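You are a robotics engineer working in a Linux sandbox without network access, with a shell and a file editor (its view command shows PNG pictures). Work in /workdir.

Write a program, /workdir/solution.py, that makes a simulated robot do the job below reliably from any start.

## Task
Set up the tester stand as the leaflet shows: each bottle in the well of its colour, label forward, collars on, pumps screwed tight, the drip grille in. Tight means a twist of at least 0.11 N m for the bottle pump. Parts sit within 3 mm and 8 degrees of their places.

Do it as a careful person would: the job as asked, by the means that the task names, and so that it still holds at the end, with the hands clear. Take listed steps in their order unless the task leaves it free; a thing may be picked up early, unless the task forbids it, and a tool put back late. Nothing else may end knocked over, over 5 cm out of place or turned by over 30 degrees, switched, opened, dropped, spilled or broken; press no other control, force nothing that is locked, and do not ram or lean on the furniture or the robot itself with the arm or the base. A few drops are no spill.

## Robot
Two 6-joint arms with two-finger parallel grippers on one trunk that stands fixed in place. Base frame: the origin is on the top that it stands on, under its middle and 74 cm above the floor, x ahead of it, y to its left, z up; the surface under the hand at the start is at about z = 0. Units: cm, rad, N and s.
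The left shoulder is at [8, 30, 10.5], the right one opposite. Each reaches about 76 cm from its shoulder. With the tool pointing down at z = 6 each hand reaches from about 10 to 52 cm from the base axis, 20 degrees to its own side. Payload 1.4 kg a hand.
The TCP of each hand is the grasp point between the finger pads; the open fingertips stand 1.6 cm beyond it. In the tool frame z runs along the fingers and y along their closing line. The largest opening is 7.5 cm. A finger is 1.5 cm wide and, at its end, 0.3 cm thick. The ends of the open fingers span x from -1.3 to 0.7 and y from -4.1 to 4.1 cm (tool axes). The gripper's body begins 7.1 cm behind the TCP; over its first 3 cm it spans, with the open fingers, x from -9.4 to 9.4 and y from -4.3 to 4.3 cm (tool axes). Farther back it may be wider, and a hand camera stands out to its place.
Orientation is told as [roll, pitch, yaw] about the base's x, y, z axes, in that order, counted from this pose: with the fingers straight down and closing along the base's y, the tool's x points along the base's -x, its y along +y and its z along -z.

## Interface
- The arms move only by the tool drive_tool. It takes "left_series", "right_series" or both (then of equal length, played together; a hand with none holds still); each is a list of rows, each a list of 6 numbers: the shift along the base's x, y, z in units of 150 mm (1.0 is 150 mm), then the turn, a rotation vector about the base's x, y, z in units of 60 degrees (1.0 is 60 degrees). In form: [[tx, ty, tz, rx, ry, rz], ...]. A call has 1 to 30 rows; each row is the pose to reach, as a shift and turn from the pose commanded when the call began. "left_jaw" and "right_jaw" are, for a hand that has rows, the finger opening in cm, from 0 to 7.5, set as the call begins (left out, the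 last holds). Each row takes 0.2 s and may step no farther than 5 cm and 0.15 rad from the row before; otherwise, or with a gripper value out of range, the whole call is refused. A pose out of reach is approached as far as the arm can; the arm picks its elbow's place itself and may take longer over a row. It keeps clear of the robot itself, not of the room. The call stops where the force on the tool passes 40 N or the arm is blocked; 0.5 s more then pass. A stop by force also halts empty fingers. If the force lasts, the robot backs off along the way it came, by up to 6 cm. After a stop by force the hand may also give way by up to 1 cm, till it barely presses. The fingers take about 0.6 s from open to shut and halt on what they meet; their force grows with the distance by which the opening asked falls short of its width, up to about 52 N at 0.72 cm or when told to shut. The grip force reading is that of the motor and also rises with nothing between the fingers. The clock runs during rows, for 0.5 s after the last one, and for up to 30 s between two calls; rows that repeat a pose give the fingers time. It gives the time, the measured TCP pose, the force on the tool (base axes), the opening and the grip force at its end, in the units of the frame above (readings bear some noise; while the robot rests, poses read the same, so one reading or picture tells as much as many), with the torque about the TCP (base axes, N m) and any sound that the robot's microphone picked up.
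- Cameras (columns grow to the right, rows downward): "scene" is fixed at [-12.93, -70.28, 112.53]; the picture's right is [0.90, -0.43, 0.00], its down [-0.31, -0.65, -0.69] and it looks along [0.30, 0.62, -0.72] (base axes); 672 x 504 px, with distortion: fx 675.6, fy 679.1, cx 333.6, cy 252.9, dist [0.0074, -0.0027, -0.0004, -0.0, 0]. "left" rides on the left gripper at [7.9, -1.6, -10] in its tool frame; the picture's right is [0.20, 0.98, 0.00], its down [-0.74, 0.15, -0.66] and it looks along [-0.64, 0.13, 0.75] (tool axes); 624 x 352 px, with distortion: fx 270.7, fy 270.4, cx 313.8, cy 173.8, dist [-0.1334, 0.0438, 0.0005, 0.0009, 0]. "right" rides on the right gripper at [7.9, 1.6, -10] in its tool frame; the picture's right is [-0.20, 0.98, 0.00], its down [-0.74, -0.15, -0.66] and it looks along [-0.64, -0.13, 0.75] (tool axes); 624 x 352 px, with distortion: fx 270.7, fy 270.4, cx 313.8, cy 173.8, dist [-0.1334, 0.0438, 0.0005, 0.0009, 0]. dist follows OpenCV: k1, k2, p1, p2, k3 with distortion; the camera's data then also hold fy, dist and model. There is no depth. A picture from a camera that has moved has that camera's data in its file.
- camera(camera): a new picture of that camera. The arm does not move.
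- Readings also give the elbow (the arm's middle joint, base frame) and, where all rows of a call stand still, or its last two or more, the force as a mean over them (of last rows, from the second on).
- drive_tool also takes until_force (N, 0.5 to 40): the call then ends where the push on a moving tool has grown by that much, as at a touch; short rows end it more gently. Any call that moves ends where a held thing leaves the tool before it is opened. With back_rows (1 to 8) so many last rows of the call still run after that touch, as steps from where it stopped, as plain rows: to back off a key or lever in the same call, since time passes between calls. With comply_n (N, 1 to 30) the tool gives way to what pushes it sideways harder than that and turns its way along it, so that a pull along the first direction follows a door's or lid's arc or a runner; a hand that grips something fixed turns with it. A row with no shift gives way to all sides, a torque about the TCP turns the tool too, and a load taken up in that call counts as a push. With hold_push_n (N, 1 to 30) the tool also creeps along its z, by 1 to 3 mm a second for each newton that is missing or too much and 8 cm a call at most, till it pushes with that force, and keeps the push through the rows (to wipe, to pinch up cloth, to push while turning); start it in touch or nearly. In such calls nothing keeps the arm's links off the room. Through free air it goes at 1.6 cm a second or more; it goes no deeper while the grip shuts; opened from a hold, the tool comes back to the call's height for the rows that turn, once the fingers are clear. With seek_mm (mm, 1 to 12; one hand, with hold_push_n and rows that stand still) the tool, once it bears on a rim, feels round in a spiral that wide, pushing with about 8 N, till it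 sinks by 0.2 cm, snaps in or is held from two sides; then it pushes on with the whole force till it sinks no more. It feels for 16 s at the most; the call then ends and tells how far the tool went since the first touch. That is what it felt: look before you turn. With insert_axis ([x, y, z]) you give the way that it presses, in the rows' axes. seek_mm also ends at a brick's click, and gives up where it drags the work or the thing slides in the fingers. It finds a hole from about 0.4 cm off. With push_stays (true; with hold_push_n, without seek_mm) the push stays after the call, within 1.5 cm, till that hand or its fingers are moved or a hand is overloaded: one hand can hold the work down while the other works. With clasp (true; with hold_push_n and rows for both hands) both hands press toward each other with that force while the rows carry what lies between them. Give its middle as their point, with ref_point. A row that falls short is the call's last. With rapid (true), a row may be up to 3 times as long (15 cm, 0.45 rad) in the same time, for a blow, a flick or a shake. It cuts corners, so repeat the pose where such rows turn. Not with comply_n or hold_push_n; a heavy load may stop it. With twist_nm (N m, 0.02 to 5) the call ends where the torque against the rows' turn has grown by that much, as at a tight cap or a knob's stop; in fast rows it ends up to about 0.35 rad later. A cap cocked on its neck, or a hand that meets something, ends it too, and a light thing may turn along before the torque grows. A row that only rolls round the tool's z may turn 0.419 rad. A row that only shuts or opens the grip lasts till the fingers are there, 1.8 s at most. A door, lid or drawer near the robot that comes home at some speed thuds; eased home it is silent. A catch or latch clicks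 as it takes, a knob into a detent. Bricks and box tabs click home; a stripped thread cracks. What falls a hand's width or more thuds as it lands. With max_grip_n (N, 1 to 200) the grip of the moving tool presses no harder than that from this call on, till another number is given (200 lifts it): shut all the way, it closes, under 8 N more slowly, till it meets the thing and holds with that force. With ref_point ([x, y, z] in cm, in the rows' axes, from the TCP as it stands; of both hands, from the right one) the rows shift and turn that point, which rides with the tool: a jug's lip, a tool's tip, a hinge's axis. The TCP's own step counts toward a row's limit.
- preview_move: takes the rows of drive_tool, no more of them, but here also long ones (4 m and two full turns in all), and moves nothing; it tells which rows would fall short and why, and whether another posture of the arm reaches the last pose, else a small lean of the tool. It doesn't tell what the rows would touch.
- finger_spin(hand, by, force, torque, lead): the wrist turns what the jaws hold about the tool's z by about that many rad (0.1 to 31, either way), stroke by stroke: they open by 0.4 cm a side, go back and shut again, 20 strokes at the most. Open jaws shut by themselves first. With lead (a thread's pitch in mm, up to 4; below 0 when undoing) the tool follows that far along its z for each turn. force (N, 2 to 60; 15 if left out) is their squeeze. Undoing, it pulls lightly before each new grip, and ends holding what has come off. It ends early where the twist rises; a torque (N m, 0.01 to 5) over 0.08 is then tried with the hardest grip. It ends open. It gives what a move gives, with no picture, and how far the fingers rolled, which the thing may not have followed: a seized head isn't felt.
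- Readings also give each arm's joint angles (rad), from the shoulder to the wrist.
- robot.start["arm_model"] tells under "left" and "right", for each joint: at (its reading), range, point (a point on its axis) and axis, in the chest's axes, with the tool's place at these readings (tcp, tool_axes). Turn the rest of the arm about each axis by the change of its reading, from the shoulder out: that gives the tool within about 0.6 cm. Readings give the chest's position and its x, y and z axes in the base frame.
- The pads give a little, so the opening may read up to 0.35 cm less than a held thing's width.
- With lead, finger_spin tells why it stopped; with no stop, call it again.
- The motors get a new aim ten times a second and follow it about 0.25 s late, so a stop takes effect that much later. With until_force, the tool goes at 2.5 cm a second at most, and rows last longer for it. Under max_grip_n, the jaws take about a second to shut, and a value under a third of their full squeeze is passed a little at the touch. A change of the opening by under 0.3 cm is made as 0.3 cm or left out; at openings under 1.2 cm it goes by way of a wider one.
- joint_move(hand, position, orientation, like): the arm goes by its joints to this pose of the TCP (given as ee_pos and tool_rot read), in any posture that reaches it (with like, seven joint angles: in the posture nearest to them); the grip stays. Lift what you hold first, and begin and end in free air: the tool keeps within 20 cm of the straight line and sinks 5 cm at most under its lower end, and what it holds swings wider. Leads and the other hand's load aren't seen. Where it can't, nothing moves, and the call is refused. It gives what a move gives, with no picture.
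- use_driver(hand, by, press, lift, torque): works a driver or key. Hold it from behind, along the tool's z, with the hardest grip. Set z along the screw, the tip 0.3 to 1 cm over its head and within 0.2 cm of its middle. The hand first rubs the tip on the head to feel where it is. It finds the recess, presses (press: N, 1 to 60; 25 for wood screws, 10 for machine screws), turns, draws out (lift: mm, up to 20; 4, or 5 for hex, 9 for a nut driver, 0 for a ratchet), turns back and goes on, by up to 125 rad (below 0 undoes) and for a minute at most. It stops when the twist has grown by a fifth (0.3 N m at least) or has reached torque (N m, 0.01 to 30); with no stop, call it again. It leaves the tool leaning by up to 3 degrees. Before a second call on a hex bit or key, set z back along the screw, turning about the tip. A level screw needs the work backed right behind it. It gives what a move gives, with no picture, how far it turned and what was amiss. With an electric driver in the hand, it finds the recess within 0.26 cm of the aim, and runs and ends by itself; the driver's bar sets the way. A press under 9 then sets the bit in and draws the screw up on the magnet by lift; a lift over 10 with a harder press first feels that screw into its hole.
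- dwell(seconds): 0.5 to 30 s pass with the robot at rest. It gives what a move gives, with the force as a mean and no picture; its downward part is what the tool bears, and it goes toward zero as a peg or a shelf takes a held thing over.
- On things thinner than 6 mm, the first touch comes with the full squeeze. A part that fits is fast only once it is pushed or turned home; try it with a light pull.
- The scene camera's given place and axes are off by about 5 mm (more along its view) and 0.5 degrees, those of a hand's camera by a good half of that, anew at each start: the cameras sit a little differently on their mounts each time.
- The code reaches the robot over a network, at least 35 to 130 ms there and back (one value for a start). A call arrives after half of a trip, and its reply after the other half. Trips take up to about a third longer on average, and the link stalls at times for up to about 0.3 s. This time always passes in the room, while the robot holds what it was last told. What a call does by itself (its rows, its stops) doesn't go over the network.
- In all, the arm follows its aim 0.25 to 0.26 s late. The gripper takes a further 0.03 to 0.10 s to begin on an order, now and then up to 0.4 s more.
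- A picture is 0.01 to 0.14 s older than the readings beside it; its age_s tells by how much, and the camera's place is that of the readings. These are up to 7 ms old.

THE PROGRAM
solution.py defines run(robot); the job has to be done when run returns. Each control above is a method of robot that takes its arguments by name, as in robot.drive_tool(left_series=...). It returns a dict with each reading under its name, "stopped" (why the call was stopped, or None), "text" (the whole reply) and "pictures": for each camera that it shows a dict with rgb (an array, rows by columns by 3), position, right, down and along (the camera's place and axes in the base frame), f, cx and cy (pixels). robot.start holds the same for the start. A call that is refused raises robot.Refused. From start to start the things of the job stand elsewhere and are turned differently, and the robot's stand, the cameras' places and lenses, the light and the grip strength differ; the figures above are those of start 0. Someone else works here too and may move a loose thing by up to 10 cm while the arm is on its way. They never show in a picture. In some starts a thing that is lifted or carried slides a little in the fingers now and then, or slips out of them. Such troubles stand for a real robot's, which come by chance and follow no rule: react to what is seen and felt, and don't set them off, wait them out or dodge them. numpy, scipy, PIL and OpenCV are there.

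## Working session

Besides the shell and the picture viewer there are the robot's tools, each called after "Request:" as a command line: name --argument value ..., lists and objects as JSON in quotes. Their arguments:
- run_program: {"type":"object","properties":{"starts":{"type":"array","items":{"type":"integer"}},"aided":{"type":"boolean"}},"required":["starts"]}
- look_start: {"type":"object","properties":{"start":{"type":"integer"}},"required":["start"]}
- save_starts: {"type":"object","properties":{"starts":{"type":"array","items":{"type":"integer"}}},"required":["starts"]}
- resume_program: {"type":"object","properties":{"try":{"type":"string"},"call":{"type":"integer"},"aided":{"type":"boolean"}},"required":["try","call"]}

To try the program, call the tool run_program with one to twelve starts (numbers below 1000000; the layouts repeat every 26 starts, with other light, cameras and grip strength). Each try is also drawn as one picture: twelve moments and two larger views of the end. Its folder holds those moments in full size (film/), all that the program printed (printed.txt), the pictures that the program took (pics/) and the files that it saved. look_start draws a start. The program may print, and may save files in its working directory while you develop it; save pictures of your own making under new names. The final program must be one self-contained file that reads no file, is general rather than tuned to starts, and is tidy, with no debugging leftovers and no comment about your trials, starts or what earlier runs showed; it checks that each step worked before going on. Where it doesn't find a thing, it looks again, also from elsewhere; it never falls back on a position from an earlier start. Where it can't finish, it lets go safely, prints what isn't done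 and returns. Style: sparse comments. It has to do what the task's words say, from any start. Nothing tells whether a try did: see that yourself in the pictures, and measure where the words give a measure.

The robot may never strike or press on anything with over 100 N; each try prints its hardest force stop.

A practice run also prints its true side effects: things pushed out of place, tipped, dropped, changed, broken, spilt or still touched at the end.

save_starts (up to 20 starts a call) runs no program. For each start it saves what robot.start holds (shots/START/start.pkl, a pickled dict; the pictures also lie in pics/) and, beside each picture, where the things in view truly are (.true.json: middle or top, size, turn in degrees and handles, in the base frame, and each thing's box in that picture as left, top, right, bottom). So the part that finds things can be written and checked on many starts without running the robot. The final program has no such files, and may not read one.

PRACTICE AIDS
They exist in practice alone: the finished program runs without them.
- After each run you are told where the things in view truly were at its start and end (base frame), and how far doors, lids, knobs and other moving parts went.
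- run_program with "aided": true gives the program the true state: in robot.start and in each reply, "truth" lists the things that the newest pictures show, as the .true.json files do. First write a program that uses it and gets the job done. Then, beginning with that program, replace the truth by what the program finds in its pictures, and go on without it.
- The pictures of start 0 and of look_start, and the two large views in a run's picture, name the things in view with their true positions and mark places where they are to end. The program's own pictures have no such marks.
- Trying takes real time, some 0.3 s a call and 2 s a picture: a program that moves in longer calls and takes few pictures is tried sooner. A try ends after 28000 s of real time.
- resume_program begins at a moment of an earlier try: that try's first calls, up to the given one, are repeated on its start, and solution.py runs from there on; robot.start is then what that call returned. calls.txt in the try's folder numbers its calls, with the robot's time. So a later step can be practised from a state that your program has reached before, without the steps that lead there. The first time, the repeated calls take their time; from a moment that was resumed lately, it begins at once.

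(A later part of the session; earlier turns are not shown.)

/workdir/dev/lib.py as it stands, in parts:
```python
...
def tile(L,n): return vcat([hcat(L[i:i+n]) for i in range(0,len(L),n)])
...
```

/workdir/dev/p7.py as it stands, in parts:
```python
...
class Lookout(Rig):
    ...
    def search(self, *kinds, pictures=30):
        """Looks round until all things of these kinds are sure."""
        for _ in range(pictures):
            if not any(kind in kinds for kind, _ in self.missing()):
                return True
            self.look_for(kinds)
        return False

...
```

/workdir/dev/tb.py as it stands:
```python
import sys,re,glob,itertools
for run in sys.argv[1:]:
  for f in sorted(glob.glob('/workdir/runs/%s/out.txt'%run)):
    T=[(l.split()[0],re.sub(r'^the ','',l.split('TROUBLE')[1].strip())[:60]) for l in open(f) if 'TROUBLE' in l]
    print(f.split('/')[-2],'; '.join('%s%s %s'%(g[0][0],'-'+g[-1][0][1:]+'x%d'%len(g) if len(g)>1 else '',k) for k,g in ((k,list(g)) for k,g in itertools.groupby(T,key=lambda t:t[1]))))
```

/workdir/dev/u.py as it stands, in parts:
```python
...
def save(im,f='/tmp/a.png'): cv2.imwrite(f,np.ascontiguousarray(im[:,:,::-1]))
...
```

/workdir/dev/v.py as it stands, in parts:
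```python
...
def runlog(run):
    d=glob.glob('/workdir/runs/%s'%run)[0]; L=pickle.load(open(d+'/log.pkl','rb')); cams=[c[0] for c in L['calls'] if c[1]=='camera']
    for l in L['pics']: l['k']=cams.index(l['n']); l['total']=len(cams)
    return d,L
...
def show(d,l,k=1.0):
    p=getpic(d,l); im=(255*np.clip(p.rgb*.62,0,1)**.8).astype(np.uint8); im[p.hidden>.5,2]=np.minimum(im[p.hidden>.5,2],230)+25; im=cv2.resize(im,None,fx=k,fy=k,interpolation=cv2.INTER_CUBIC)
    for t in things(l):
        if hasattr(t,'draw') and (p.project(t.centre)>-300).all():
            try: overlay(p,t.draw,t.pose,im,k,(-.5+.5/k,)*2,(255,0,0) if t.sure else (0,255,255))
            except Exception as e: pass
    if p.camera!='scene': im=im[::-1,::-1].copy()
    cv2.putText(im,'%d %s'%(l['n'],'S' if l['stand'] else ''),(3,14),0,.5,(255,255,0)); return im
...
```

Request:
run_program --starts '[39,47,51,1001,1006,1009,1013,1026]' --aided true

```text
start 39: the program ran to its end; ended at 1782 s after 989 calls; force stops 0; side effects: none; picture: runs/029_start39/film.png
truly, at the start (base frame, cm): blue tester bottle middle [15.1, 18.5, 5.7], turned -103.0 degrees; tester collar middle [12.4, 8.6, 0.5], turned 168.0 degrees; orange tester bottle middle [27.2, -5.0, 5.7], turned 94.0 degrees; tester collar middle [41.2, 7.1, 0.5], turned -138.0 degrees; green tester bottle middle [20.9, -0.3, 5.7], turned 174.0 degrees; tester collar middle [46.4, -5.1, 0.5], turned -24.0 degrees; pink tester bottle middle [34.8, 17.0, 5.7], turned -167.0 degrees; tester collar middle [32.4, -34.7, 0.5], turned 123.0 degrees; drip grille middle [15.3, -23.6, 0.7], turned 133.0 degrees; bottle pump middle [37.7, -39.4, 1.5], turned 65.0 degrees; bottle pump middle [54.4, 1.1, 2.2],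 turned -139.0 degrees; bottle pump middle [46.9, -30.7, 1.5], turned 25.0 degrees; sealed cotton pads carton middle [29.0, 46.0, 4.5], turned -44.0 degrees; leaflet middle [64.0, 5.3, 13.3], turned -49.0 degrees
truly, at the end (base frame, cm): blue tester bottle middle [36.2, -5.8, 6.5], turned -47.0 degrees; tester collar middle [36.3, -5.8, 10.3], turned 76.0 degrees; orange tester bottle middle [42.0, -11.6, 6.5], turned -47.0 degrees; tester collar middle [42.0, -11.6, 10.3], turned -140.0 degrees; green tester bottle middle [47.8, -17.4, 6.5], turned -47.0 degrees; tester collar middle [53.6, -23.2, 10.3], turned -13.0 degrees; pink tester bottle middle [53.6, -23.2, 6.5], turned -47.0 degrees; drip grille middle [40.5, -18.9, 3.3], turned -45.0 degrees; bottle pump middle [36.5, -5.1, 9.3], turned 155.0 degrees; bottle pump middle [47.5, -16.7, 9.3], turned -159.0 degrees; bottle pump middle [53.3, -22.5, 9.3], turned -154.0 degrees; sealed cotton pads carton middle [29.0, 46.0, 4.5], turned -44.0 degrees
The tester stand is set up. troubles 28 crash 0 t 1781 wall 2061 cpu 369

start 47: the program ran to its end; ended at 1409 s after 843 calls; force stops 0; side effects: none; picture: runs/029_start47/film.png
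truly, at the start (base frame, cm): blue tester bottle middle [34.0, 19.4, 5.7], turned -35.0 degrees; tester collar middle [25.5, -25.9, 0.5], turned -37.0 degrees; orange tester bottle middle [45.9, -6.5, 5.7], turned -145.0 degrees; tester collar middle [47.5, 15.0, 0.5], turned -114.0 degrees; green tester bottle middle [46.4, 2.8, 5.7], turned -132.0 degrees; tester collar middle [8.6, -9.9, 0.5], turned 86.0 degrees; pink tester bottle middle [43.5, 22.3, 5.7], turned -161.0 degrees; tester collar middle [40.9, -29.0, 0.5], turned -64.0 degrees; drip grille middle [24.5, 28.5, 0.7], turned -93.0 degrees; bottle pump middle [42.8, 2.8, 2.3], turned -22.0 degrees; bottle pump middle [48.2, -34.0, 1.5], turned -39.0 degrees; bottle pump middle [26.1, -27.2, 4.0], turned -171.0 degrees; bottle pump middle [20.9, -20.8, 1.5], turned -149.0 degrees; leaflet middle [64.0, -11.6, 13.3], turned -87.0 degrees; sealed cotton pads carton middle [68.0, 47.0, 4.5], turned -89.0 degrees
truly, at the end (base frame, cm): blue tester bottle middle [36.5, 5.3, 6.5], turned -92.0 degrees; tester collar middle [36.5, -2.8, 10.3], turned -81.0 degrees; orange tester bottle middle [36.5, -2.9, 6.5], turned -92.0 degrees; tester collar middle [36.6, 5.3, 10.3], turned -161.0 degrees; green tester bottle middle [36.5, -11.1, 6.5], turned -92.0 degrees; tester collar middle [36.4, -11.0, 10.3], turned 123.0 degrees; pink tester bottle middle [36.5, -19.3, 6.5], turned -92.0 degrees; tester collar middle [36.5, -19.2, 10.3], turned 144.0 degrees; drip grille middle [30.2, -7.0, 3.3], turned -90.0 degrees; bottle pump middle [36.8, -10.4, 9.3], turned 157.0 degrees; bottle pump middle [37.2, -19.2, 9.3], turned 98.0 degrees; bottle pump middle [36.2, -3.6, 9.3], turned -21.0 degrees; bottle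 pump middle [36.6, 6.0, 9.3], turned 170.0 degrees
The tester stand is set up. troubles 6 crash 0 t 1409 wall 1530 cpu 181

start 51: the program ran to its end; ended at 1461 s after 821 calls; force stops 0; side effects: none; picture: runs/029_start51/film.png
truly, at the start (base frame, cm): blue tester bottle middle [38.1, 55.3, 5.7], turned -176.0 degrees; orange tester bottle middle [54.9, 50.4, 5.7], turned 167.0 degrees; tester collar middle [47.3, 36.2, 0.5], turned 162.0 degrees; green tester bottle middle [37.2, 62.3, 5.7], turned 148.0 degrees; tester collar middle [18.5, -5.0, 0.5], turned -103.0 degrees; pink tester bottle middle [48.1, 18.1, 5.7], turned 157.0 degrees; tester collar middle [20.8, 16.6, 0.5], turned -60.0 degrees; drip grille middle [11.6, 54.5, 0.7], turned 66.0 degrees; bottle pump middle [38.7, -1.4, 2.2], turned 31.0 degrees; bottle pump middle [21.9, 14.7, 1.5], turned 18.0 degrees; bottle pump middle [24.3, 7.8, 1.5], turned 38.0 degrees; bottle pump middle [27.1, -22.6, 1.5], turned -147.0 degrees; leaflet middle [63.9, 17.8, 13.3], turned -93.0 degrees
truly, at the end (base frame, cm): blue tester bottle middle [36.5, 35.3, 6.5], turned -92.0 degrees; tester collar middle [36.6, 35.3, 10.3], turned 43.0 degrees; orange tester bottle middle [36.5, 27.1, 6.5], turned -92.0 degrees; tester collar middle [36.5, 18.9, 10.3], turned -158.0 degrees; green tester bottle middle [36.5, 18.9, 6.5], turned -92.0 degrees; tester collar middle [36.5, 10.7, 10.3], turned -53.0 degrees; pink tester bottle middle [36.5, 10.7, 6.5], turned -90.0 degrees; tester collar middle [36.6, 27.1, 10.3], turned 13.0 degrees; drip grille middle [30.2, 23.0, 3.3], turned -90.0 degrees; bottle pump middle [36.4, 19.6, 9.3], turned -171.0 degrees; bottle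 pump middle [37.2, 27.4, 9.3], turned 115.0 degrees; bottle pump middle [36.4, 36.0, 9.3], turned -174.0 degrees; bottle pump middle [37.0, 11.2, 9.3], turned 140.0 degrees; detangler middle [17.5, -70.5, 4.0], turned -80.0 degrees; gift tray middle [31.5, -75.0, 1.8], turned -90.0 degrees; bath foam middle [9.5, -75.5, 4.0], turned -85.0 degrees
The tester stand is set up. troubles 15 crash 0 t 1460 wall 1676 cpu 247

start 1001: the program ran to its end; ended at 1939 s after 972 calls; force stops 0; side effects: none; picture: runs/029_start1001/film.png
truly, at the start (base frame, cm): blue tester bottle middle [15.1, 18.5, 5.7], turned -103.0 degrees; tester collar middle [12.4, 8.6, 0.5], turned 168.0 degrees; orange tester bottle middle [27.2, -5.0, 5.7], turned 94.0 degrees; tester collar middle [41.2, 7.1, 0.5], turned -138.0 degrees; green tester bottle middle [20.9, -0.3, 5.7], turned 174.0 degrees; tester collar middle [46.4, -5.1, 0.5], turned -24.0 degrees; pink tester bottle middle [34.8, 17.0, 5.7], turned -167.0 degrees; tester collar middle [32.4, -34.7, 0.5], turned 123.0 degrees; drip grille middle [15.3, -23.6, 0.7], turned 133.0 degrees; bottle pump middle [37.7, -39.4, 1.5], turned 65.0 degrees; bottle pump middle [54.4, 1.1, 2.2], turned -139.0 degrees; bottle pump middle [46.9, -30.7, 1.5], turned 25.0 degrees; sealed cotton pads carton middle [29.0, 46.0, 4.5], turned -44.0 degrees; leaflet middle [64.0, 5.3, 13.3], turned -49.0 degrees
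truly, at the end (base frame, cm): blue tester bottle middle [36.2, -5.8, 6.5], turned -47.0 degrees; tester collar middle [36.2, -5.8, 10.3], turned 123.0 degrees; orange tester bottle middle [42.0, -11.6, 6.5], turned -46.0 degrees; green tester bottle middle [47.8, -17.4, 6.5], turned -47.0 degrees; tester collar middle [53.5, -23.1, 10.3], turned -10.0 degrees; pink tester bottle middle [53.5, -23.2, 6.5], turned -45.0 degrees; tester collar middle [47.8, -17.4, 10.3], turned 169.0 degrees; drip grille middle [40.5, -18.9, 3.3], turned -45.0 degrees; bottle pump middle [36.5, -5.1, 9.3], turned 157.0 degrees; bottle pump middle [47.7, -16.7, 9.3], turned -171.0 degrees; sealed tint gloves carton middle [9.2, 65.8, 4.5], turned -37.0 degrees; small mirror middle [-15.8, 58.9, 4.7], turned -65.0 degrees; sealed cotton pads carton middle [29.0, 46.0, 4.5], turned -44.0 degrees
Not done: 1 pump(s) not in place troubles 45 crash 0 t 1939 wall 2248 cpu 493

start 1006: the program ran to its end; ended at 1394 s after 869 calls; force stops 3, the hardest at 42 N; side effects: none; picture: runs/029_start1006/film.png
truly, at the start (base frame, cm): blue tester bottle middle [49.0, 32.6, 5.7], turned -17.0 degrees; tester collar middle [19.8, 27.5, 0.5], turned -150.0 degrees; orange tester bottle middle [46.8, 62.6, 5.7], turned 145.0 degrees; tester collar middle [21.8, 42.5, 0.5], turned 40.0 degrees; green tester bottle middle [47.2, 44.9, 5.7], turned 48.0 degrees; tester collar middle [39.1, 1.1, 0.5], turned 53.0 degrees; pink tester bottle middle [32.2, 63.8, 5.7], turned 115.0 degrees; tester collar middle [50.8, -3.9, 0.5], turned -154.0 degrees; drip grille middle [16.2, 58.4, 0.7], turned 140.0 degrees; bottle pump middle [22.3, 14.2, 1.5], turned 153.0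 degrees; bottle pump middle [50.0, 14.2, 1.6], turned -4.0 degrees; bottle pump middle [47.5, -3.5, 1.5], turned -8.0 degrees
truly, at the end (base frame, cm): blue tester bottle middle [36.5, 35.3, 6.5], turned -92.0 degrees; tester collar middle [36.5, 27.2, 10.3], turned 177.0 degrees; orange tester bottle middle [36.5, 27.1, 6.5], turned -92.0 degrees; green tester bottle middle [36.5, 18.9, 6.5], turned -92.0 degrees; tester collar middle [36.4, 35.3, 10.3], turned 171.0 degrees; pink tester bottle middle [36.5, 10.7, 6.5], turned -91.0 degrees; tester collar middle [36.5, 19.0, 10.3], turned -126.0 degrees; drip grille middle [30.1, 23.0, 3.3], turned 90.0 degrees; bottle pump middle [36.6, 19.6, 9.3], turned 173.0 degrees; bottle pump middle [36.1, 34.7, 9.3], turned -30.0 degrees; bottle pump middle [36.6, 27.8, 9.3], turned 173.0 degrees; detangler middle [17.5, -70.5, 4.0], turned -80.0 degrees; gift tray middle [31.5, -75.0, 1.8], turned -90.0 degrees; bath foam middle [9.5, -75.5, 4.0], turned -85.0 degrees; sunscreen middle [17.5, -80.5, 4.0], turned -105.0 degrees
The tester stand is set up. troubles 15 crash 0 t 1393 wall 1633 cpu 178

start 1009: the program ran to its end; ended at 1328 s after 814 calls; force stops 0; side effects: none; picture: runs/029_start1009/film.png
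truly, at the start (base frame, cm): blue tester bottle middle [34.0, 19.4, 5.7], turned -35.0 degrees; tester collar middle [25.5, -25.9, 0.5], turned -37.0 degrees; orange tester bottle middle [45.9, -6.5, 5.7], turned -145.0 degrees; tester collar middle [47.5, 15.0, 0.5], turned -114.0 degrees; green tester bottle middle [46.4, 2.8, 5.7], turned -132.0 degrees; tester collar middle [8.6, -9.9, 0.5], turned 86.0 degrees; pink tester bottle middle [43.5, 22.3, 5.7], turned -161.0 degrees; tester collar middle [40.9, -29.0, 0.5], turned -64.0 degrees; drip grille middle [24.5, 28.5, 0.7], turned -93.0 degrees; bottle pump middle [42.8, 2.8, 2.3], turned -22.0 degrees; bottle pump middle [48.2, -34.0, 1.5], turned -39.0 degrees; bottle pump middle [26.1, -27.2, 4.0], turned -171.0 degrees; bottle pump middle [20.9, -20.8, 1.5], turned -149.0 degrees; leaflet middle [64.0, -11.6, 13.3], turned -87.0 degrees; sealed cotton pads carton middle [68.0, 47.0, 4.5], turned -89.0 degrees
truly, at the end (base frame, cm): blue tester bottle middle [36.5, 5.3, 6.5], turned -92.0 degrees; tester collar middle [36.6, -2.9, 10.3], turned -37.0 degrees; orange tester bottle middle [36.5, -2.9, 6.5], turned -92.0 degrees; tester collar middle [36.5, 5.3, 10.3], turned 172.0 degrees; green tester bottle middle [36.5, -11.1, 6.5], turned -92.0 degrees; tester collar middle [36.4, -11.0, 10.3], turned 22.0 degrees; pink tester bottle middle [36.5, -19.3, 6.5], turned -92.0 degrees; tester collar middle [36.5, -19.3, 10.3], turned 145.0 degrees; drip grille middle [30.2, -7.0, 3.3], turned -90.0 degrees; bottle pump middle [37.0, -18.8, 9.3], turned 135.0 degrees; bottle pump middle [36.9, -2.3, 9.3], turned 146.0 degrees; bottle pump middle [36.9, -10.5, 9.3], turned 150.0 degrees; bottle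 pump middle [36.6, 6.0, 9.3], turned 172.0 degrees
The tester stand is set up. troubles 1 crash 0 t 1328 wall 1479 cpu 150

start 1013: the program ran to its end; ended at 1381 s after 781 calls; force stops 0; side effects: none; picture: runs/029_start1013/film.png
truly, at the start (base frame, cm): blue tester bottle middle [38.1, 55.3, 5.7], turned -176.0 degrees; orange tester bottle middle [54.9, 50.4, 5.7], turned 167.0 degrees; tester collar middle [47.3, 36.2, 0.5], turned 162.0 degrees; green tester bottle middle [37.2, 62.3, 5.7], turned 148.0 degrees; tester collar middle [18.5, -5.0, 0.5], turned -103.0 degrees; pink tester bottle middle [48.1, 18.1, 5.7], turned 157.0 degrees; tester collar middle [20.8, 16.6, 0.5], turned -60.0 degrees; drip grille middle [11.6, 54.5, 0.7], turned 66.0 degrees; bottle pump middle [38.7, -1.4, 2.2], turned 31.0 degrees; bottle pump middle [21.9, 14.7, 1.5], turned 18.0 degrees; bottle pump middle [24.3, 7.8, 1.5], turned 38.0 degrees; bottle pump middle [27.1, -22.6, 1.5], turned -147.0 degrees; leaflet middle [63.9, 17.8, 13.3], turned -93.0 degrees
truly, at the end (base frame, cm): blue tester bottle middle [36.5, 35.3, 6.5], turned -92.0 degrees; tester collar middle [36.5, 35.3, 10.3], turned -47.0 degrees; orange tester bottle middle [36.5, 27.1, 6.5], turned -92.0 degrees; tester collar middle [36.5, 27.2, 10.3], turned 97.0 degrees; green tester bottle middle [36.5, 18.9, 6.5], turned -92.0 degrees; tester collar middle [36.5, 10.7, 10.3], turned 175.0 degrees; pink tester bottle middle [36.5, 10.7, 6.5], turned -92.0 degrees; tester collar middle [36.5, 18.9, 10.3], turned -49.0 degrees; drip grille middle [30.2, 22.9, 3.3], turned 90.0 degrees; bottle pump middle [36.9, 26.5, 9.3], turned 29.0 degrees; bottle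 pump middle [37.0, 11.2, 9.3], turned 139.0 degrees; bottle pump middle [36.9, 35.9, 9.3], turned 143.0 degrees; bottle pump middle [37.2, 19.1, 9.3], turned 103.0 degrees; detangler middle [17.5, -70.5, 4.0], turned -80.0 degrees; gift tray middle [31.5, -75.0, 1.8], turned -90.0 degrees; bath foam middle [9.5, -75.5, 4.0], turned -85.0 degrees
The tester stand is set up. troubles 7 crash 0 t 1381 wall 1567 cpu 206

start 1026: the program ran to its end; ended at 1187 s after 750 calls; force stops 0; side effects: none; picture: runs/029_start1026/film.png
truly, at the start (base frame, cm): blue tester bottle middle [26.3, 9.1, 5.7], turned 9.0 degrees; tester collar middle [46.7, -5.6, 0.5], turned -132.0 degrees; orange tester bottle middle [34.1, 16.1, 5.7], turned -2.0 degrees; green tester bottle middle [43.9, 13.7, 5.7], turned -153.0 degrees; tester collar middle [12.8, -52.6, 0.5], turned -56.0 degrees; pink tester bottle middle [14.5, 0.1, 5.7], turned 177.0 degrees; drip grille middle [28.8, 36.7, 0.7], turned 64.0 degrees; bottle pump middle [46.9, -28.5, 1.5], turned 163.0 degrees; bottle pump middle [37.5, -32.5, 1.9], turned 101.0 degrees; bottle pump middle [23.0, -27.1, 1.5], turned 153.0 degrees; bottle pump middle [44.6, -36.3, 1.6], turned -138.0 degrees; leaflet middle [65.9, -22.5, 13.3], turned -89.0 degrees; sealed cotton pads carton middle [68.0, 42.0, 4.5], turned -89.0 degrees
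truly, at the end (base frame, cm): blue tester bottle middle [36.5, 0.3, 6.5], turned -92.0 degrees; tester collar middle [36.5, -16.1, 10.3], turned 148.0 degrees; orange tester bottle middle [36.5, -7.9, 6.5], turned -92.0 degrees; tester collar middle [36.5, -24.2, 10.3], turned -39.0 degrees; green tester bottle middle [36.5, -16.1, 6.5], turned -92.0 degrees; tester collar middle [36.4, -7.9, 10.3], turned 89.0 degrees; pink tester bottle middle [36.5, -24.3, 6.5], turned -92.0 degrees; tester collar middle [36.4, 0.3, 10.3], turned -166.0 degrees; drip grille middle [30.2, -12.1, 3.3], turned -90.0 degrees; bottle pump middle [36.6, 1.0, 9.3], turned 174.0 degrees; bottle pump middle [37.1, -23.9, 9.3], turned 126.0 degrees; bottle pump middle [36.7, -7.2, 9.3], turned 166.0 degrees; bottle pump middle [36.9, -15.5, 9.3], turned 142.0 degrees; small mirror middle [45.5, 82.8, 4.7], turned -110.0 degrees
The tester stand is set up. troubles 6 crash 0 t 1187 wall 1292 cpu 138
```

```bash
cd /workdir/dev; python tb.py '029_*' | cut -c1-220; cat sl.py; grep -n -B6 -A3 "was stopped" ../runs/029_start1006/out.txt | cut -c1-200 | head -70
```

```text
029_start1001 #87-88x2 right arm finds no free way; #152 orange bottle is not in its seat; #196 orange bottle can't be taken as planned; #278-313x3 no bottle can be taken; #469-470x2 right arm finds no free way; #544 no 
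029_start1006 #82 blue bottle has slid in the fingers; #104 left arm was stopped: stopped in row 14 (left hand): the hel; #152 left hand doesn't get to the pink bottle; #189 left arm was stopped: stopped in row 3 (left h
029_start1009 #551 left hand can't turn the pump
029_start1013 #263 collar can't be taken as planned; #350 right arm finds no free way; #364 pump is not seen where it was; #457 right arm was stopped: stopped in row 21 (right hand): the a; #461 pump is not seen where it
029_start1026 #70 left arm was stopped: stopped in row 6 (left hand): the held; #126 blue bottle has slid in the fingers; #258 collar has slid in the fingers; #323-323x2 no collar can be taken; #356 pump is not seen wher
029_start39 #134 orange bottle is not in its seat; #176 orange bottle can't be taken as planned; #242 no bottle can be taken; #484 no pump can be taken; #494 pump has slid in the fingers; #507 pump is not seen where it w
029_start47 #327 collar is not seen where it was; #364 right hand doesn't get to the pump; #467-488x2 pump is not seen where it was; #621 pump lies otherwise than it seemed; #732 pump is not seen where it was
029_start51 #150 orange bottle is not seen where it was; #163 right arm was stopped: stopped in row 3 (right hand): the ar; #262-264x2 collar is not seen where it was; #376 pump is not seen where it was; #470 no pump can
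from v import *
for d in sorted(glob.glob('/workdir/runs/'+sys.argv[1])):
    L=pickle.load(open(d+'/log.pkl','rb')); O=open(d+'/out.txt').read().split('\n')
    for i,c in enumerate(L['calls']):
        s=c[3].get('stopped')
        if s and 'torque' not in s:
            h='left' if 'left' in s[:40] else 'right'; pk=[l for l in O if l.startswith('#') and ('PICK' in l or 'PUT' in l) and int(l.split()[0][1:])<c[0]][-1]
            print(d.split('/')[-1][4:],c[0],s[11:70],'|',np.round(c[3][h+'_ee_pos']),'w %.2f'%c[3][h+'_gripper_width'],'|',pk[:75])
11-#82 TROUBLE the blue bottle has slid in the fingers 
12-#82 PUT blue bottle left cost 4.3 lean 28 open 7.0 spot [-10.  13.] t 174
13-#87   sink -0.7 True (-0.14 0.43 -0.13|0.7 -0.0 -0.2) [-0.1, -0.3, 6.7]
14-#91 PICK pink bottle left cost 4.3 lean 36 open 6.0 FINAL [33. 64. -0.] t 187
15-#103   held w 3.57 q 0.85 (0.06 -0.06 0.10|-0.3 -1.3 0.2)
16-#103 PUT pink bottle left cost 0.3 lean 37 open 6.0 FINAL t 203
17:the left arm was stopped: stopped in row 14 (left hand): the held thing left the tool; the commanded pose is now the measured one
18:#104 TROUBLE the left arm was stopped: stopped in row 14 (left hand): the held thing left the tool; the commanded pose is n 
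19-#104   doubt pink bottle [39. 40.  0.]
20-#110 PICK green bottle left cost 4.3 lean 27 open 6.0 FINAL [48. 45. -0.] t 214
21-#118   held w 3.57 q 0.83 (-0.04 -0.05 0.10|-0.1 -0.4 0.0)
--
46-#183   load False q 0.75 (0.00 0.00 0.00|0.0 0.0 0.0)
47-#184   load False q 0.75 (0.00 0.00 0.00|0.0 0.0 0.0)
48-#185   load False q 0.75 (0.00 0.00 0.00|0.0 0.0 0.0)
49-#186   load False q 0.75 (0.00 0.00 0.00|0.0 0.0 0.0)
50-#186   hover (2.48 0.16 2.38|1.4 -4.2 0.8) S err (-0.44 0.15 -0.44|-0.4 -0.5 0.4)
51-#187   sink 0.2 False (2.34 0.19 5.10|1.3 -4.7 0.4) [-5.5, -4.7, 33.0]
52:the left arm was stopped: stopped in row 3 (left hand): the force on the tool passed its limit at 41 N (the readings are from after the stop); the commanded pose is now the measured one
53:#189 TROUBLE the left arm was stopped: stopped in row 3 (left hand): the force on the tool passed its limit at 41 N (the re 
54-#189 PUT orange bottle left cost 0.9 lean 15 open 6.0 FINAL t 327
55-#191   load False q 0.75 (0.00 0.00 0.00|0.0 0.0 0.0)
56-#193   load False q 0.75 (0.00 0.00 0.00|0.0 0.0 0.0)
--
79-#222   sink 0.2 False (-3.64 -0.10 2.22|1.3 6.0 0.0) [-3.8, 17.4, 35.2]
80-#225   load False q 0.75 (0.00 0.00 0.00|0.0 0.0 0.0)
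81-#226   load False q 0.75 (0.00 0.00 0.00|0.0 0.0 0.0)
82-#227   load False q 0.75 (0.00 0.00 0.00|0.0 0.0 0.0)
83-#228   load False q 0.75 (0.00 0.00 0.00|0.0 0.0 0.0)
84-#228   hover (-2.78 0.08 -0.01|-0.3 6.2 1.1) S err (0.24 0.03 -0.05|-0.1 0.3 -0.5)
85:the left arm was stopped: stopped in row 5 (left hand): the force on the tool passed its limit at 42 N (the readings are from after the stop); the commanded pose is now the measured one
86:#231 TROUBLE the left arm was stopped: stopped in row 5 (left hand): the force on the tool passed its limit at 42 N (the re 
87-#231 PUT orange bottle left cost 0.8 lean 15 open 5.9 FINAL t 370
88-#233   load False q 0.75 (0.00 0.00 0.00|0.0 0.0 0.0)
89-#235   load False q 0.75 (0.00 0.00 0.00|0.0 0.0 0.0)
--
92-#239   hover (-2.43 0.09 0.78|0.9 5.0 0.4) S err (0.13 0.02 -0.04|-0.1 0.2 -0.3)
93-#240   sink 0.2 False (-2.32 0.10 3.53|1.2 4.7 0.6) [-1.0, 16.3, 25.3]
94-#243   load False q 0.67 (0.00 0.00 0.00|0.0 0.0 0.0)
95-#244   load False q 0.67 (0.00 0.00 0.00|0.0 0.0 0.0)
96-#246   load False q 0.61 (0.00 0.00 0.00|0.0 0.0 0.0)
97-#246   hover (-2.40 0.09 0.75|0.9 4.9 0.7) S err (0.16 -0.01 -0.08|-0.1 0.3 -0.3)
98:the left arm was stopped: stopped in row 5 (left hand): the force on the tool passed its limit at 41 N (the readings are from after the stop); the commanded pose is now the measured one
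99:#249 TROUBLE the left arm was stopped: stopped in row 5 (left hand): the force on the tool passed its limit at 41 N (the re 
100-#249 PUT orange bottle left cost 7.3 lean 15 open 5.9 spot [-1. 14.] t 386
101:the left arm was stopped: stopped in row 7 (left hand): the held thing left the tool; the commanded pose is now the measured one
102:#250 TROUBLE the left arm was stopped: stopped in row 7 (left hand): the held thing left the tool; the commanded pose is no 
103-#250   doubt orange bottle [41. 27.  0.]
104-#267 PICK pink bottle left cost 12.9 lean -45 open 7.0 spot [-28.  -8.] [29. 54.  1.] t 427
105-#276   held w 4.58 q 0.75 (-0.01 -0.04 0.07|-0.1 -0.8 -0.1)
--
120-#316 TROUBLE the orange bottle is not seen where it was 
121-#316 PICK orange bottle left cost 8.5 lean 36 open 6.0 spot [-33. -19.] [36. 26.  2.] t 509
122-#324   load True q 0.57 (-1.47 -0.13 -2.15|-1.2 -2.9 -0.4)
123-the orange bottle has slid in the fingers
124-#324 TROUBLE the orange bottle has slid in the fingers 
125-#324 PUT orange bottle left cost 7.4 lean 39 open 6.0 spot [-22.   9.] t 523
126:the left arm was stopped: stopped in row 7 (left hand): the arm was blocked; the commanded pose is now the measured one
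127:#325 TROUBLE the left arm was stopped: stopped in row 7 (left hand): the arm was blocked; the commanded pose is now the mea 
128-#325 PUT orange bottle left cost 7.7 lean 39 open 6.0 spot [-25.  -6.] t 526
129-#327   load True q 0.78 (1.89 0.20 -0.70|1.9 -12.3 0.9)
130-the orange bottle has slid in the fingers
--
198-#591   turn r -41 0.15 False wound 711 seen -159 TRUE [36.3, 11.4, 9.3] yaw -162.0 tilt 0
199-#598   turn r -52 0.25 True wound 721 seen -169 TRUE [36.4, 11.4, 9.3] yaw -170.0 tilt 0
200-#608   turn r -52 0.25 True wound 724 seen -173 TRUE [36.4, 11.4, 9.3] yaw -172.0 tilt 0
201-#609 PICK pump right cost 4.5 lean 82 open 5.4 FINAL [ 20. -20.   2.] t 917
202-#617   held w 2.96 q 0.77 (0.17 0.04 0.12|0.6 -0.8 1.0)
203-#617 PUT pump right cost 0.5 lean 83 open 5.4 FINAL t 926
204:the right arm was stopped: stopped in row 5 (right hand): the held thing left the tool; the commanded pose is now the measured one
```

View /workdir/runs/029_start39/film.png

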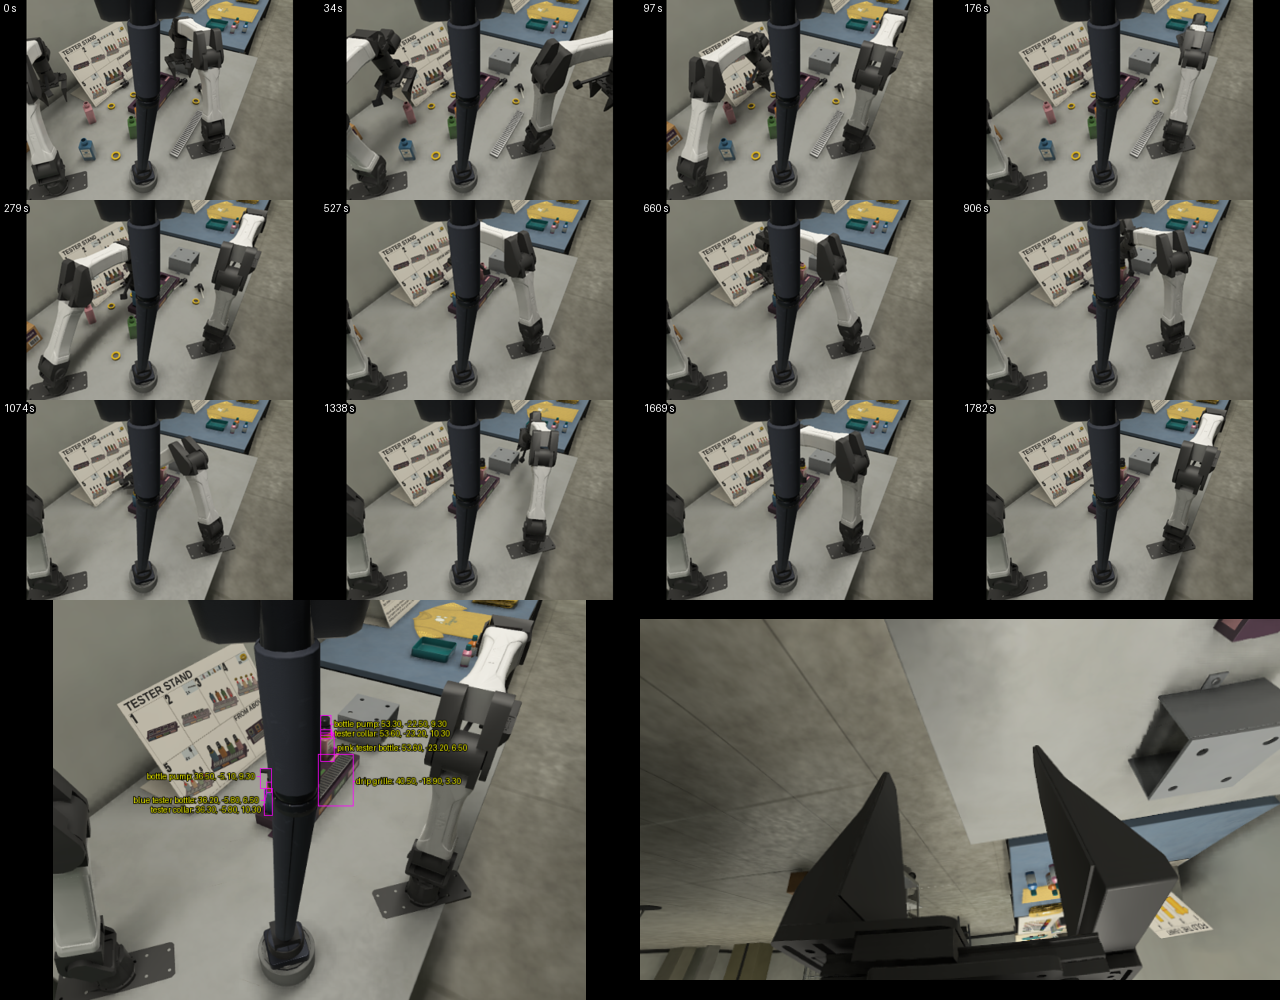

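```bash
cd /workdir/dev; sed -n 1,135p ../runs/029_start1006/out.txt | grep -v "^the " | cut -c1-130 | awk '!(/load False/ && p) {print} {p=/load False/}' | sed -n 20,85p; cat v.py
```

```text
#118 PUT green bottle left cost 0.5 lean 27 open 6.0 FINAL t 225
#122   hover (0.04 -0.12 0.17|-0.2 0.0 -0.2) S err (0.12 0.03 -0.06|-0.1 0.5 -0.0)
#124   sink 0.2 True (0.05 -0.10 0.01|0.1 -0.1 -0.2) [0.2, -0.3, 0.9]
#125   sink -0.3 True (0.01 -0.07 -0.02|0.0 -0.1 0.2) [-0.6, 0.0, 3.3]
#128   SEAT green bottle True (0.16 0.10 -0.13|-0.1 0.8 1.1)
#128 PICK blue bottle left cost 5.6 lean 27 open 7.0 FINAL [48. 33. -0.] t 240
#136   held w 4.56 q 0.81 (0.02 -0.06 0.19|-0.0 -0.2 0.0)
#136 PUT blue bottle left cost 0.2 lean 27 open 7.0 FINAL t 251
#140   hover (0.08 0.05 0.19|0.8 0.1 -0.3)  err (-0.00 0.00 0.00|0.0 0.0 0.0)
#142   sink 0.2 True (-0.05 0.15 0.34|0.5 0.4 -0.1) [0.0, 1.2, -0.1]
#143   sink -0.3 True (-0.14 0.15 -0.03|0.6 0.3 0.2) [-1.5, -0.6, 2.8]
#146   SEAT blue bottle True (0.16 0.06 -0.09|-0.7 -0.7 -1.7)
#146 PICK pink bottle left cost 8.1 lean 45 open 7.0 spot [-34. -13.] [29. 55.  2.] t 262
#152 TROUBLE the left hand doesn't get to the pink bottle 
#152 PICK orange bottle left cost 8.4 lean 36 open 7.0 spot [ 20. -15.] [47. 63.  0.] t 274
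#160   held w 4.56 q 0.61 (-0.28 -0.04 0.02|-0.0 -0.5 0.0)
#160 PUT orange bottle left cost 4.8 lean 37 open 7.0 spot [-35. -26.] t 286
#166   sink -0.7 False (0.73 -0.94 0.60|-2.6 -1.6 0.3) [-1.1, -2.7, 12.0]
#170 PICK orange bottle left cost 4.6 lean 18 open 6.0 FINAL [ 8. 59.  1.] t 300
#178   load True q 0.75 (0.11 0.09 -0.20|0.2 -2.5 0.1)
#178   held w 3.57 q 0.75 (-0.34 -0.06 -0.06|0.2 2.6 0.0)
#178 PUT orange bottle left cost 0.9 lean 15 open 6.0 FINAL t 311
#181   load False q 0.75 (0.00 0.00 0.00|0.0 0.0 0.0)
#186   hover (2.48 0.16 2.38|1.4 -4.2 0.8) S err (-0.44 0.15 -0.44|-0.4 -0.5 0.4)
#187   sink 0.2 False (2.34 0.19 5.10|1.3 -4.7 0.4) [-5.5, -4.7, 33.0]
#189 TROUBLE the left arm was stopped: stopped in row 3 (left hand): the force on the tool passed its limit at 41 N (the re 
#189 PUT orange bottle left cost 0.9 lean 15 open 6.0 FINAL t 327
#191   load False q 0.75 (0.00 0.00 0.00|0.0 0.0 0.0)
#196   hover (2.32 0.31 2.32|1.4 -4.8 -0.2) S err (-0.44 0.16 -0.35|-0.4 -0.5 0.4)
#200   sink 0.2 False (-3.66 0.14 2.82|0.8 8.9 0.2) [-1.6, -1.8, 33.7]
#203   load False q 0.75 (0.00 0.00 0.00|0.0 0.0 0.0)
#206   hover (-4.08 0.17 -0.04|0.1 9.6 0.4) S err (0.00 -0.02 -0.02|0.0 0.0 0.0)
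#207   sink 0.2 False (-3.80 -0.09 2.45|0.9 8.6 -0.1) [-1.2, 3.3, 27.4]
#210   load False q 0.75 (0.00 0.00 0.00|0.0 0.0 0.0)
#213   hover (-3.48 0.12 -0.02|-0.5 8.0 0.9) S err (0.14 0.01 -0.03|-0.1 0.2 -0.3)
#214   sink 0.2 False (-3.27 0.02 2.47|1.4 6.8 -1.0) [-0.9, 6.6, 27.0]
#217   load False q 0.75 (0.00 0.00 0.00|0.0 0.0 0.0)
#220   hover (-3.84 0.12 -0.02|-0.0 6.5 0.4) S err (0.18 0.02 -0.04|-0.1 0.3 -0.3)
#222   sink 0.2 False (-3.64 -0.10 2.22|1.3 6.0 0.0) [-3.8, 17.4, 35.2]
#225   load False q 0.75 (0.00 0.00 0.00|0.0 0.0 0.0)
#228   hover (-2.78 0.08 -0.01|-0.3 6.2 1.1) S err (0.24 0.03 -0.05|-0.1 0.3 -0.5)
#231 TROUBLE the left arm was stopped: stopped in row 5 (left hand): the force on the tool passed its limit at 42 N (the re 
#231 PUT orange bottle left cost 0.8 lean 15 open 5.9 FINAL t 370
#233   load False q 0.75 (0.00 0.00 0.00|0.0 0.0 0.0)
#239   hover (-2.43 0.09 0.78|0.9 5.0 0.4) S err (0.13 0.02 -0.04|-0.1 0.2 -0.3)
#240   sink 0.2 False (-2.32 0.10 3.53|1.2 4.7 0.6) [-1.0, 16.3, 25.3]
#243   load False q 0.67 (0.00 0.00 0.00|0.0 0.0 0.0)
#246   hover (-2.40 0.09 0.75|0.9 4.9 0.7) S err (0.16 -0.01 -0.08|-0.1 0.3 -0.3)
#249 TROUBLE the left arm was stopped: stopped in row 5 (left hand): the force on the tool passed its limit at 41 N (the re 
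#249 PUT orange bottle left cost 7.3 lean 15 open 5.9 spot [-1. 14.] t 386
#250 TROUBLE the left arm was stopped: stopped in row 7 (left hand): the held thing left the tool; the commanded pose is no 
#250   doubt orange bottle [41. 27.  0.]
#267 PICK pink bottle left cost 12.9 lean -45 open 7.0 spot [-28.  -8.] [29. 54.  1.] t 427
#276   held w 4.58 q 0.75 (-0.01 -0.04 0.07|-0.1 -0.8 -0.1)
#276 PUT pink bottle left cost 4.4 lean -44 open 7.0 spot [-36. -22.] t 442
#283   sink -0.7 False (0.55 -0.72 0.64|-3.2 -1.2 0.5) [-2.2, -3.9, 10.6]
#287   doubt pink bottle [12. 59.  0.]
#287   doubt pink bottle [12. 59.  0.]
#291 PICK pink bottle left cost 6.0 lean 27 open 6.0 FINAL [13. 60.  1.] t 471
#300   held w 3.59 q 0.82 (-0.12 -0.09 -0.04|0.2 0.0 0.1)
#300 PUT pink bottle left cost 0.3 lean 27 open 6.0 FINAL t 487
#308   hover (0.01 -0.01 -0.13|-0.2 -0.2 0.1) S err (0.18 0.00 0.12|-0.1 0.6 0.2)
#310   sink 0.2 True (-0.07 0.01 0.26|-0.2 0.3 0.0) [1.2, -0.3, -0.8]
#311   sink -0.3 True (-0.02 -0.02 0.03|-0.2 0.0 -0.0) [1.3, 0.1, 2.6]
#314   SEAT pink bottle True (-0.12 -0.05 0.08|-0.8 0.2 0.2)
#314 PICK orange bottle left cost 9.5 lean -18 open 6.0 spot [-39. -22.] [40. 26.  0.] t 505
from lib import *
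import sys
def runlog(run):
    d=glob.glob('/workdir/runs/%s'%run)[0]; L=pickle.load(open(d+'/log.pkl','rb')); cams=[c[0] for c in L['calls'] if c[1]=='camera']
    for l in L['pics']: l['k']=cams.index(l['n']); l['total']=len(cams)
    return d,L
def getpic(d,l):
    F=sorted((f for f in glob.glob(d+'/pics/*_*.png')),key=lambda f:int(f.split('/')[-1].split('_')[0])); f=F[len(F)-l['total']+l['k']:]
    p=Picture(loadpic(f[0][:-4]),l['cam']); p.pose=l['pose']; p.tool=l['tool']; p.q=l['q']; p.width=l['width']; p.hidden=np.unpackbits(l['hidden']).reshape(p.hidden.shape).astype(np.float32); return p
def things(l):
    L=[]
    for k,c,T,sure,seated,m in l['things']:
        t=globals()[k](T,c); t.sure,t.seated,t.merit=sure,seated,m; L.append(t)
    return L
def show(d,l,k=1.0):
    p=getpic(d,l); im=(255*np.clip(p.rgb*.62,0,1)**.8).astype(np.uint8); im[p.hidden>.5,2]=np.minimum(im[p.hidden>.5,2],230)+25; im=cv2.resize(im,None,fx=k,fy=k,interpolation=cv2.INTER_CUBIC)
    for t in things(l):
        if hasattr(t,'draw') and (p.project(t.centre)>-300).all():
            try: overlay(p,t.draw,t.pose,im,k,(-.5+.5/k,)*2,(255,0,0) if t.sure else (0,255,255))
            except Exception as e: pass
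    if p.camera!='scene': im=im[::-1,::-1].copy()
    cv2.putText(im,'%d %s'%(l['n'],'S' if l['stand'] else ''),(3,14),0,.5,(255,255,0)); return im
if __name__=='__main__':
    d,L=runlog(sys.argv[1]); k=float(sys.argv[2]); N=[int(x) for x in sys.argv[3:]]
    save(tile([show(d,min(L['pics'],key=lambda l:abs(l['n']-n)),k) for n in N],max(1,int(2.6/k))))
```

```bash
cd /workdir/dev; python v.py 029_start1006 0.7 165 170 178 181 186 191 203 243 152
```

```text
(no output)
```

View /tmp/a.png

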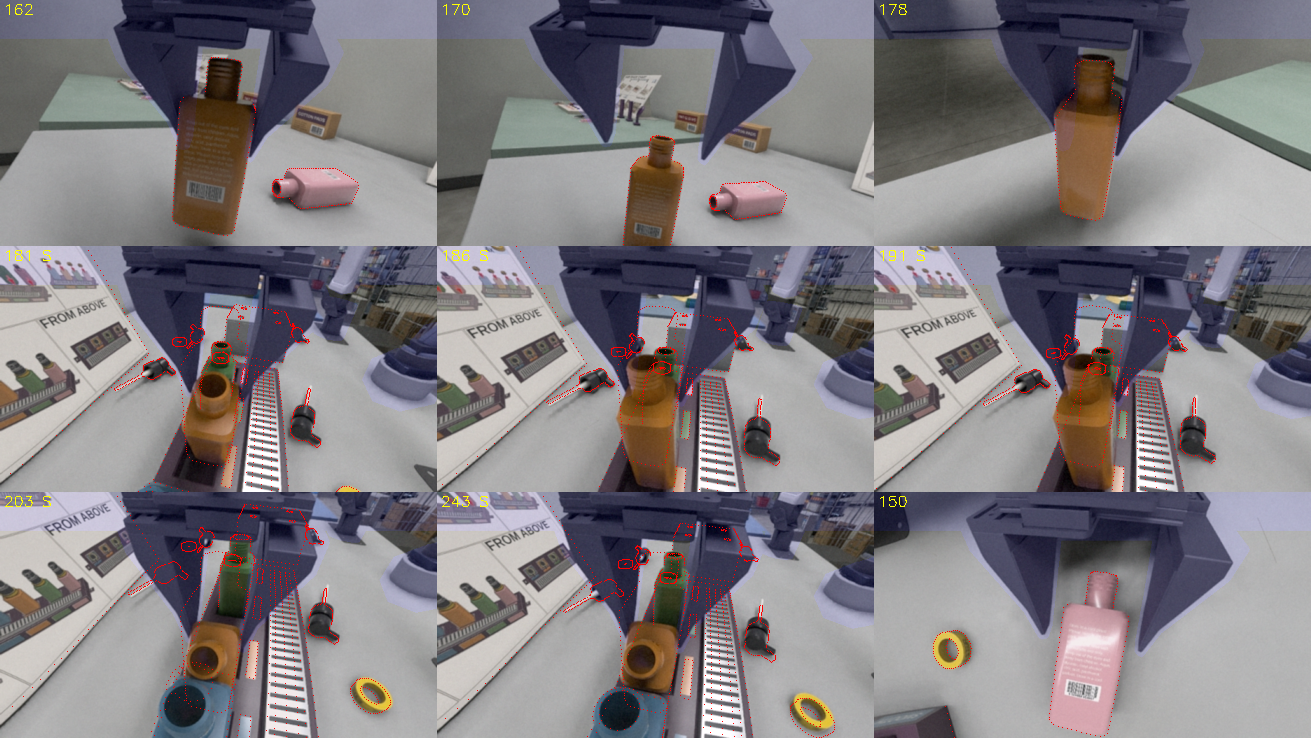

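```bash
cd /workdir/dev; cat > lf.py <<'E'
import glob,sys,re,collections
for d in sorted(sum((glob.glob('/workdir/runs/'+a) for a in sys.argv[1:]),[])):
    cur='';C=collections.defaultdict(list);tot=collections.Counter()
    for l in open(d+'/out.txt'):
        if ' PICK ' in l: cur=re.search(r'PICK (?:\w+ )?(bottle|collar|pump|grille)',l).group(1)
        if 'load False' in l: C[cur].append(int(l.split()[0][1:]))
    if C: print(d.split('/')[-1],{k:v[:8] for k,v in C.items()})
E
python lf.py '020_*' '022_*' '029_*'; cat st.py
```

```text
020_start10 {'pump': [719]}
020_start3 {'pump': [728, 730]}
022_start29 {'pump': [847, 849, 872, 875]}
022_start34 {'pump': [548, 550]}
022_start38 {'collar': [423]}
022_start47 {'collar': [391, 393, 395, 400, 405, 410], 'pump': [668]}
029_start1001 {'bottle': [163]}
029_start1006 {'bottle': [181, 183, 184, 185, 186, 191, 193, 194]}
029_start1009 {'pump': [303]}
029_start1013 {'pump': [557, 560]}
029_start1026 {'collar': [336]}
029_start39 {'pump': [877]}
029_start47 {'collar': [340, 342, 344, 348]}
from v import *
class Fake:
    def __init__(s,start): s.start=pickle.load(open('/workdir/shots/%d/start.pkl'%(start%26),'rb')); s.n=0
def state(run,n):
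    d,L=runlog(run); r=Job(Fake(int(run.split('start')[1]))); D=pickle.load(open(d+'/s0.pkl','rb'))
    r.calibration.__dict__.update(D['cal']); r.cells,r.scanned,r.bare=D['cells'],D['scanned'],D['bare']
    for h,b in D['blanks'].items(): r.blanks[h]=Picture.__new__(Picture); r.blanks[h].__dict__.update(b)
    l=[l for l in L['pics'] if l['n']<=n][-1]; r.calibration.x=l['x']; th=things(l); r.stand,r.fixtures,r.things=th[0],th[1:4]+[Cartons(th[0].pose@Cartons.BESIDE_STAND)],[t for t in th[4:] if not isinstance(t,Cartons)]; r.stand.colours=D['things'][0][1]['colours']
    for t in r.things: t.label=1; t.tight=t.seated
    c=[c for c in L['calls'] if c[0]<=n and c[1]=='drive_tool'][-1]
    for h,a in r.arms.items():
        a.read(c[3])
        if h in l['grip']: a.grip=a.seized=l['grip'][h]; a.load=min(r.things,key=lambda t:norm((t.pose-a.tool@a.grip)[:3,3]))
    return r,d,L,l
def desc(m): return m and '%s %s cost %.1f lean %.0f open %.1f %s'%(m.thing,m.arm.hand,m.cost,math.asin(np.clip(-m.grip[2,0],-1,1))/DEG,m.opening,'FINAL' if m.final else 'spot %s'%m.target[:2,3].round())
def why(r,t):
    g=t.grips(); print(t,'at',point(inv(r.stand.pose),t.centre).round(1),'axis',(inv(r.stand.pose)@t.pose)[:3,2].round(2),'spout',(inv(r.stand.pose)@t.pose)[:3,0].round(2),len(g.cost),'grips')
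    for a in r.arms.values():
        q,c=reach(a,t,t.pose@g.tool,r.way_out(t)); ok=np.flatnonzero(np.isfinite(c)); room=r.room(a,t,alone=True); room.ground=r.level(t)
        G=np.array([[room.clearance(q[s,k][None],gripper_balls(a.hand,g.opening[k]),.75)[0] for s in range(3)] for k in ok]).reshape(-1,3)
        print(' ',a.hand,len(ok),'reachable;',(G.min(1)>.1).sum() if len(ok) else 0,'free')
        for k in np.argsort(-G.min(1))[:3] if len(ok) else ():
            s=G[k].argmin(); B=arm_balls(a.hand,q[s,ok[k]],gripper_balls(a.hand,g.opening[ok[k]])); W=[(Room(a.hand,[o],[]).gaps(B[None])[0],str(o)) for o in r.standing(t)]
            print('    lean %.0f open %.1f'%(math.asin(np.clip(-g.tool[ok[k],2,0],-1,1))/DEG,g.opening[ok[k]]),G[k].round(2),[(round(x,2),o) for x,o in sorted(W)[:2]])
if __name__=='__main__':
    r,d,L,l=state(sys.argv[1],int(sys.argv[2]))
    for t in r.loose():
        if t.sure and isinstance(t,r.due()): why(r,t); t0=time.time(); print('  ->',desc(r.move_for(t)),'%.1fs'%(time.time()-t0))
```

```bash
cd /workdir/dev; cat > lf2.py <<'E'
from v import *
L=[]
for run,ns in (('020_start10',[719]),('020_start3',[728]),('022_start29',[847,872]),('022_start34',[548]),('022_start38',[423]),('022_start47',[391,668]),('029_start1001',[163]),('029_start1009',[303]),('029_start1013',[557]),('029_start1026',[336]),('029_start39',[877]),('029_start47',[340,348])):
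    d,G=runlog(run)
    for n in ns:
        l=min(G['pics'],key=lambda l:abs(l['n']-n)); im=show(d,l,0.9)[30:300,130:430].copy(); cv2.putText(im,'%s %d'%(run[1:3]+run[9:],n),(3,14),0,.5,(255,255,0)); L.append(im)
save(tile(L,5))
E
python lf2.py
```

```text
(no output)
```

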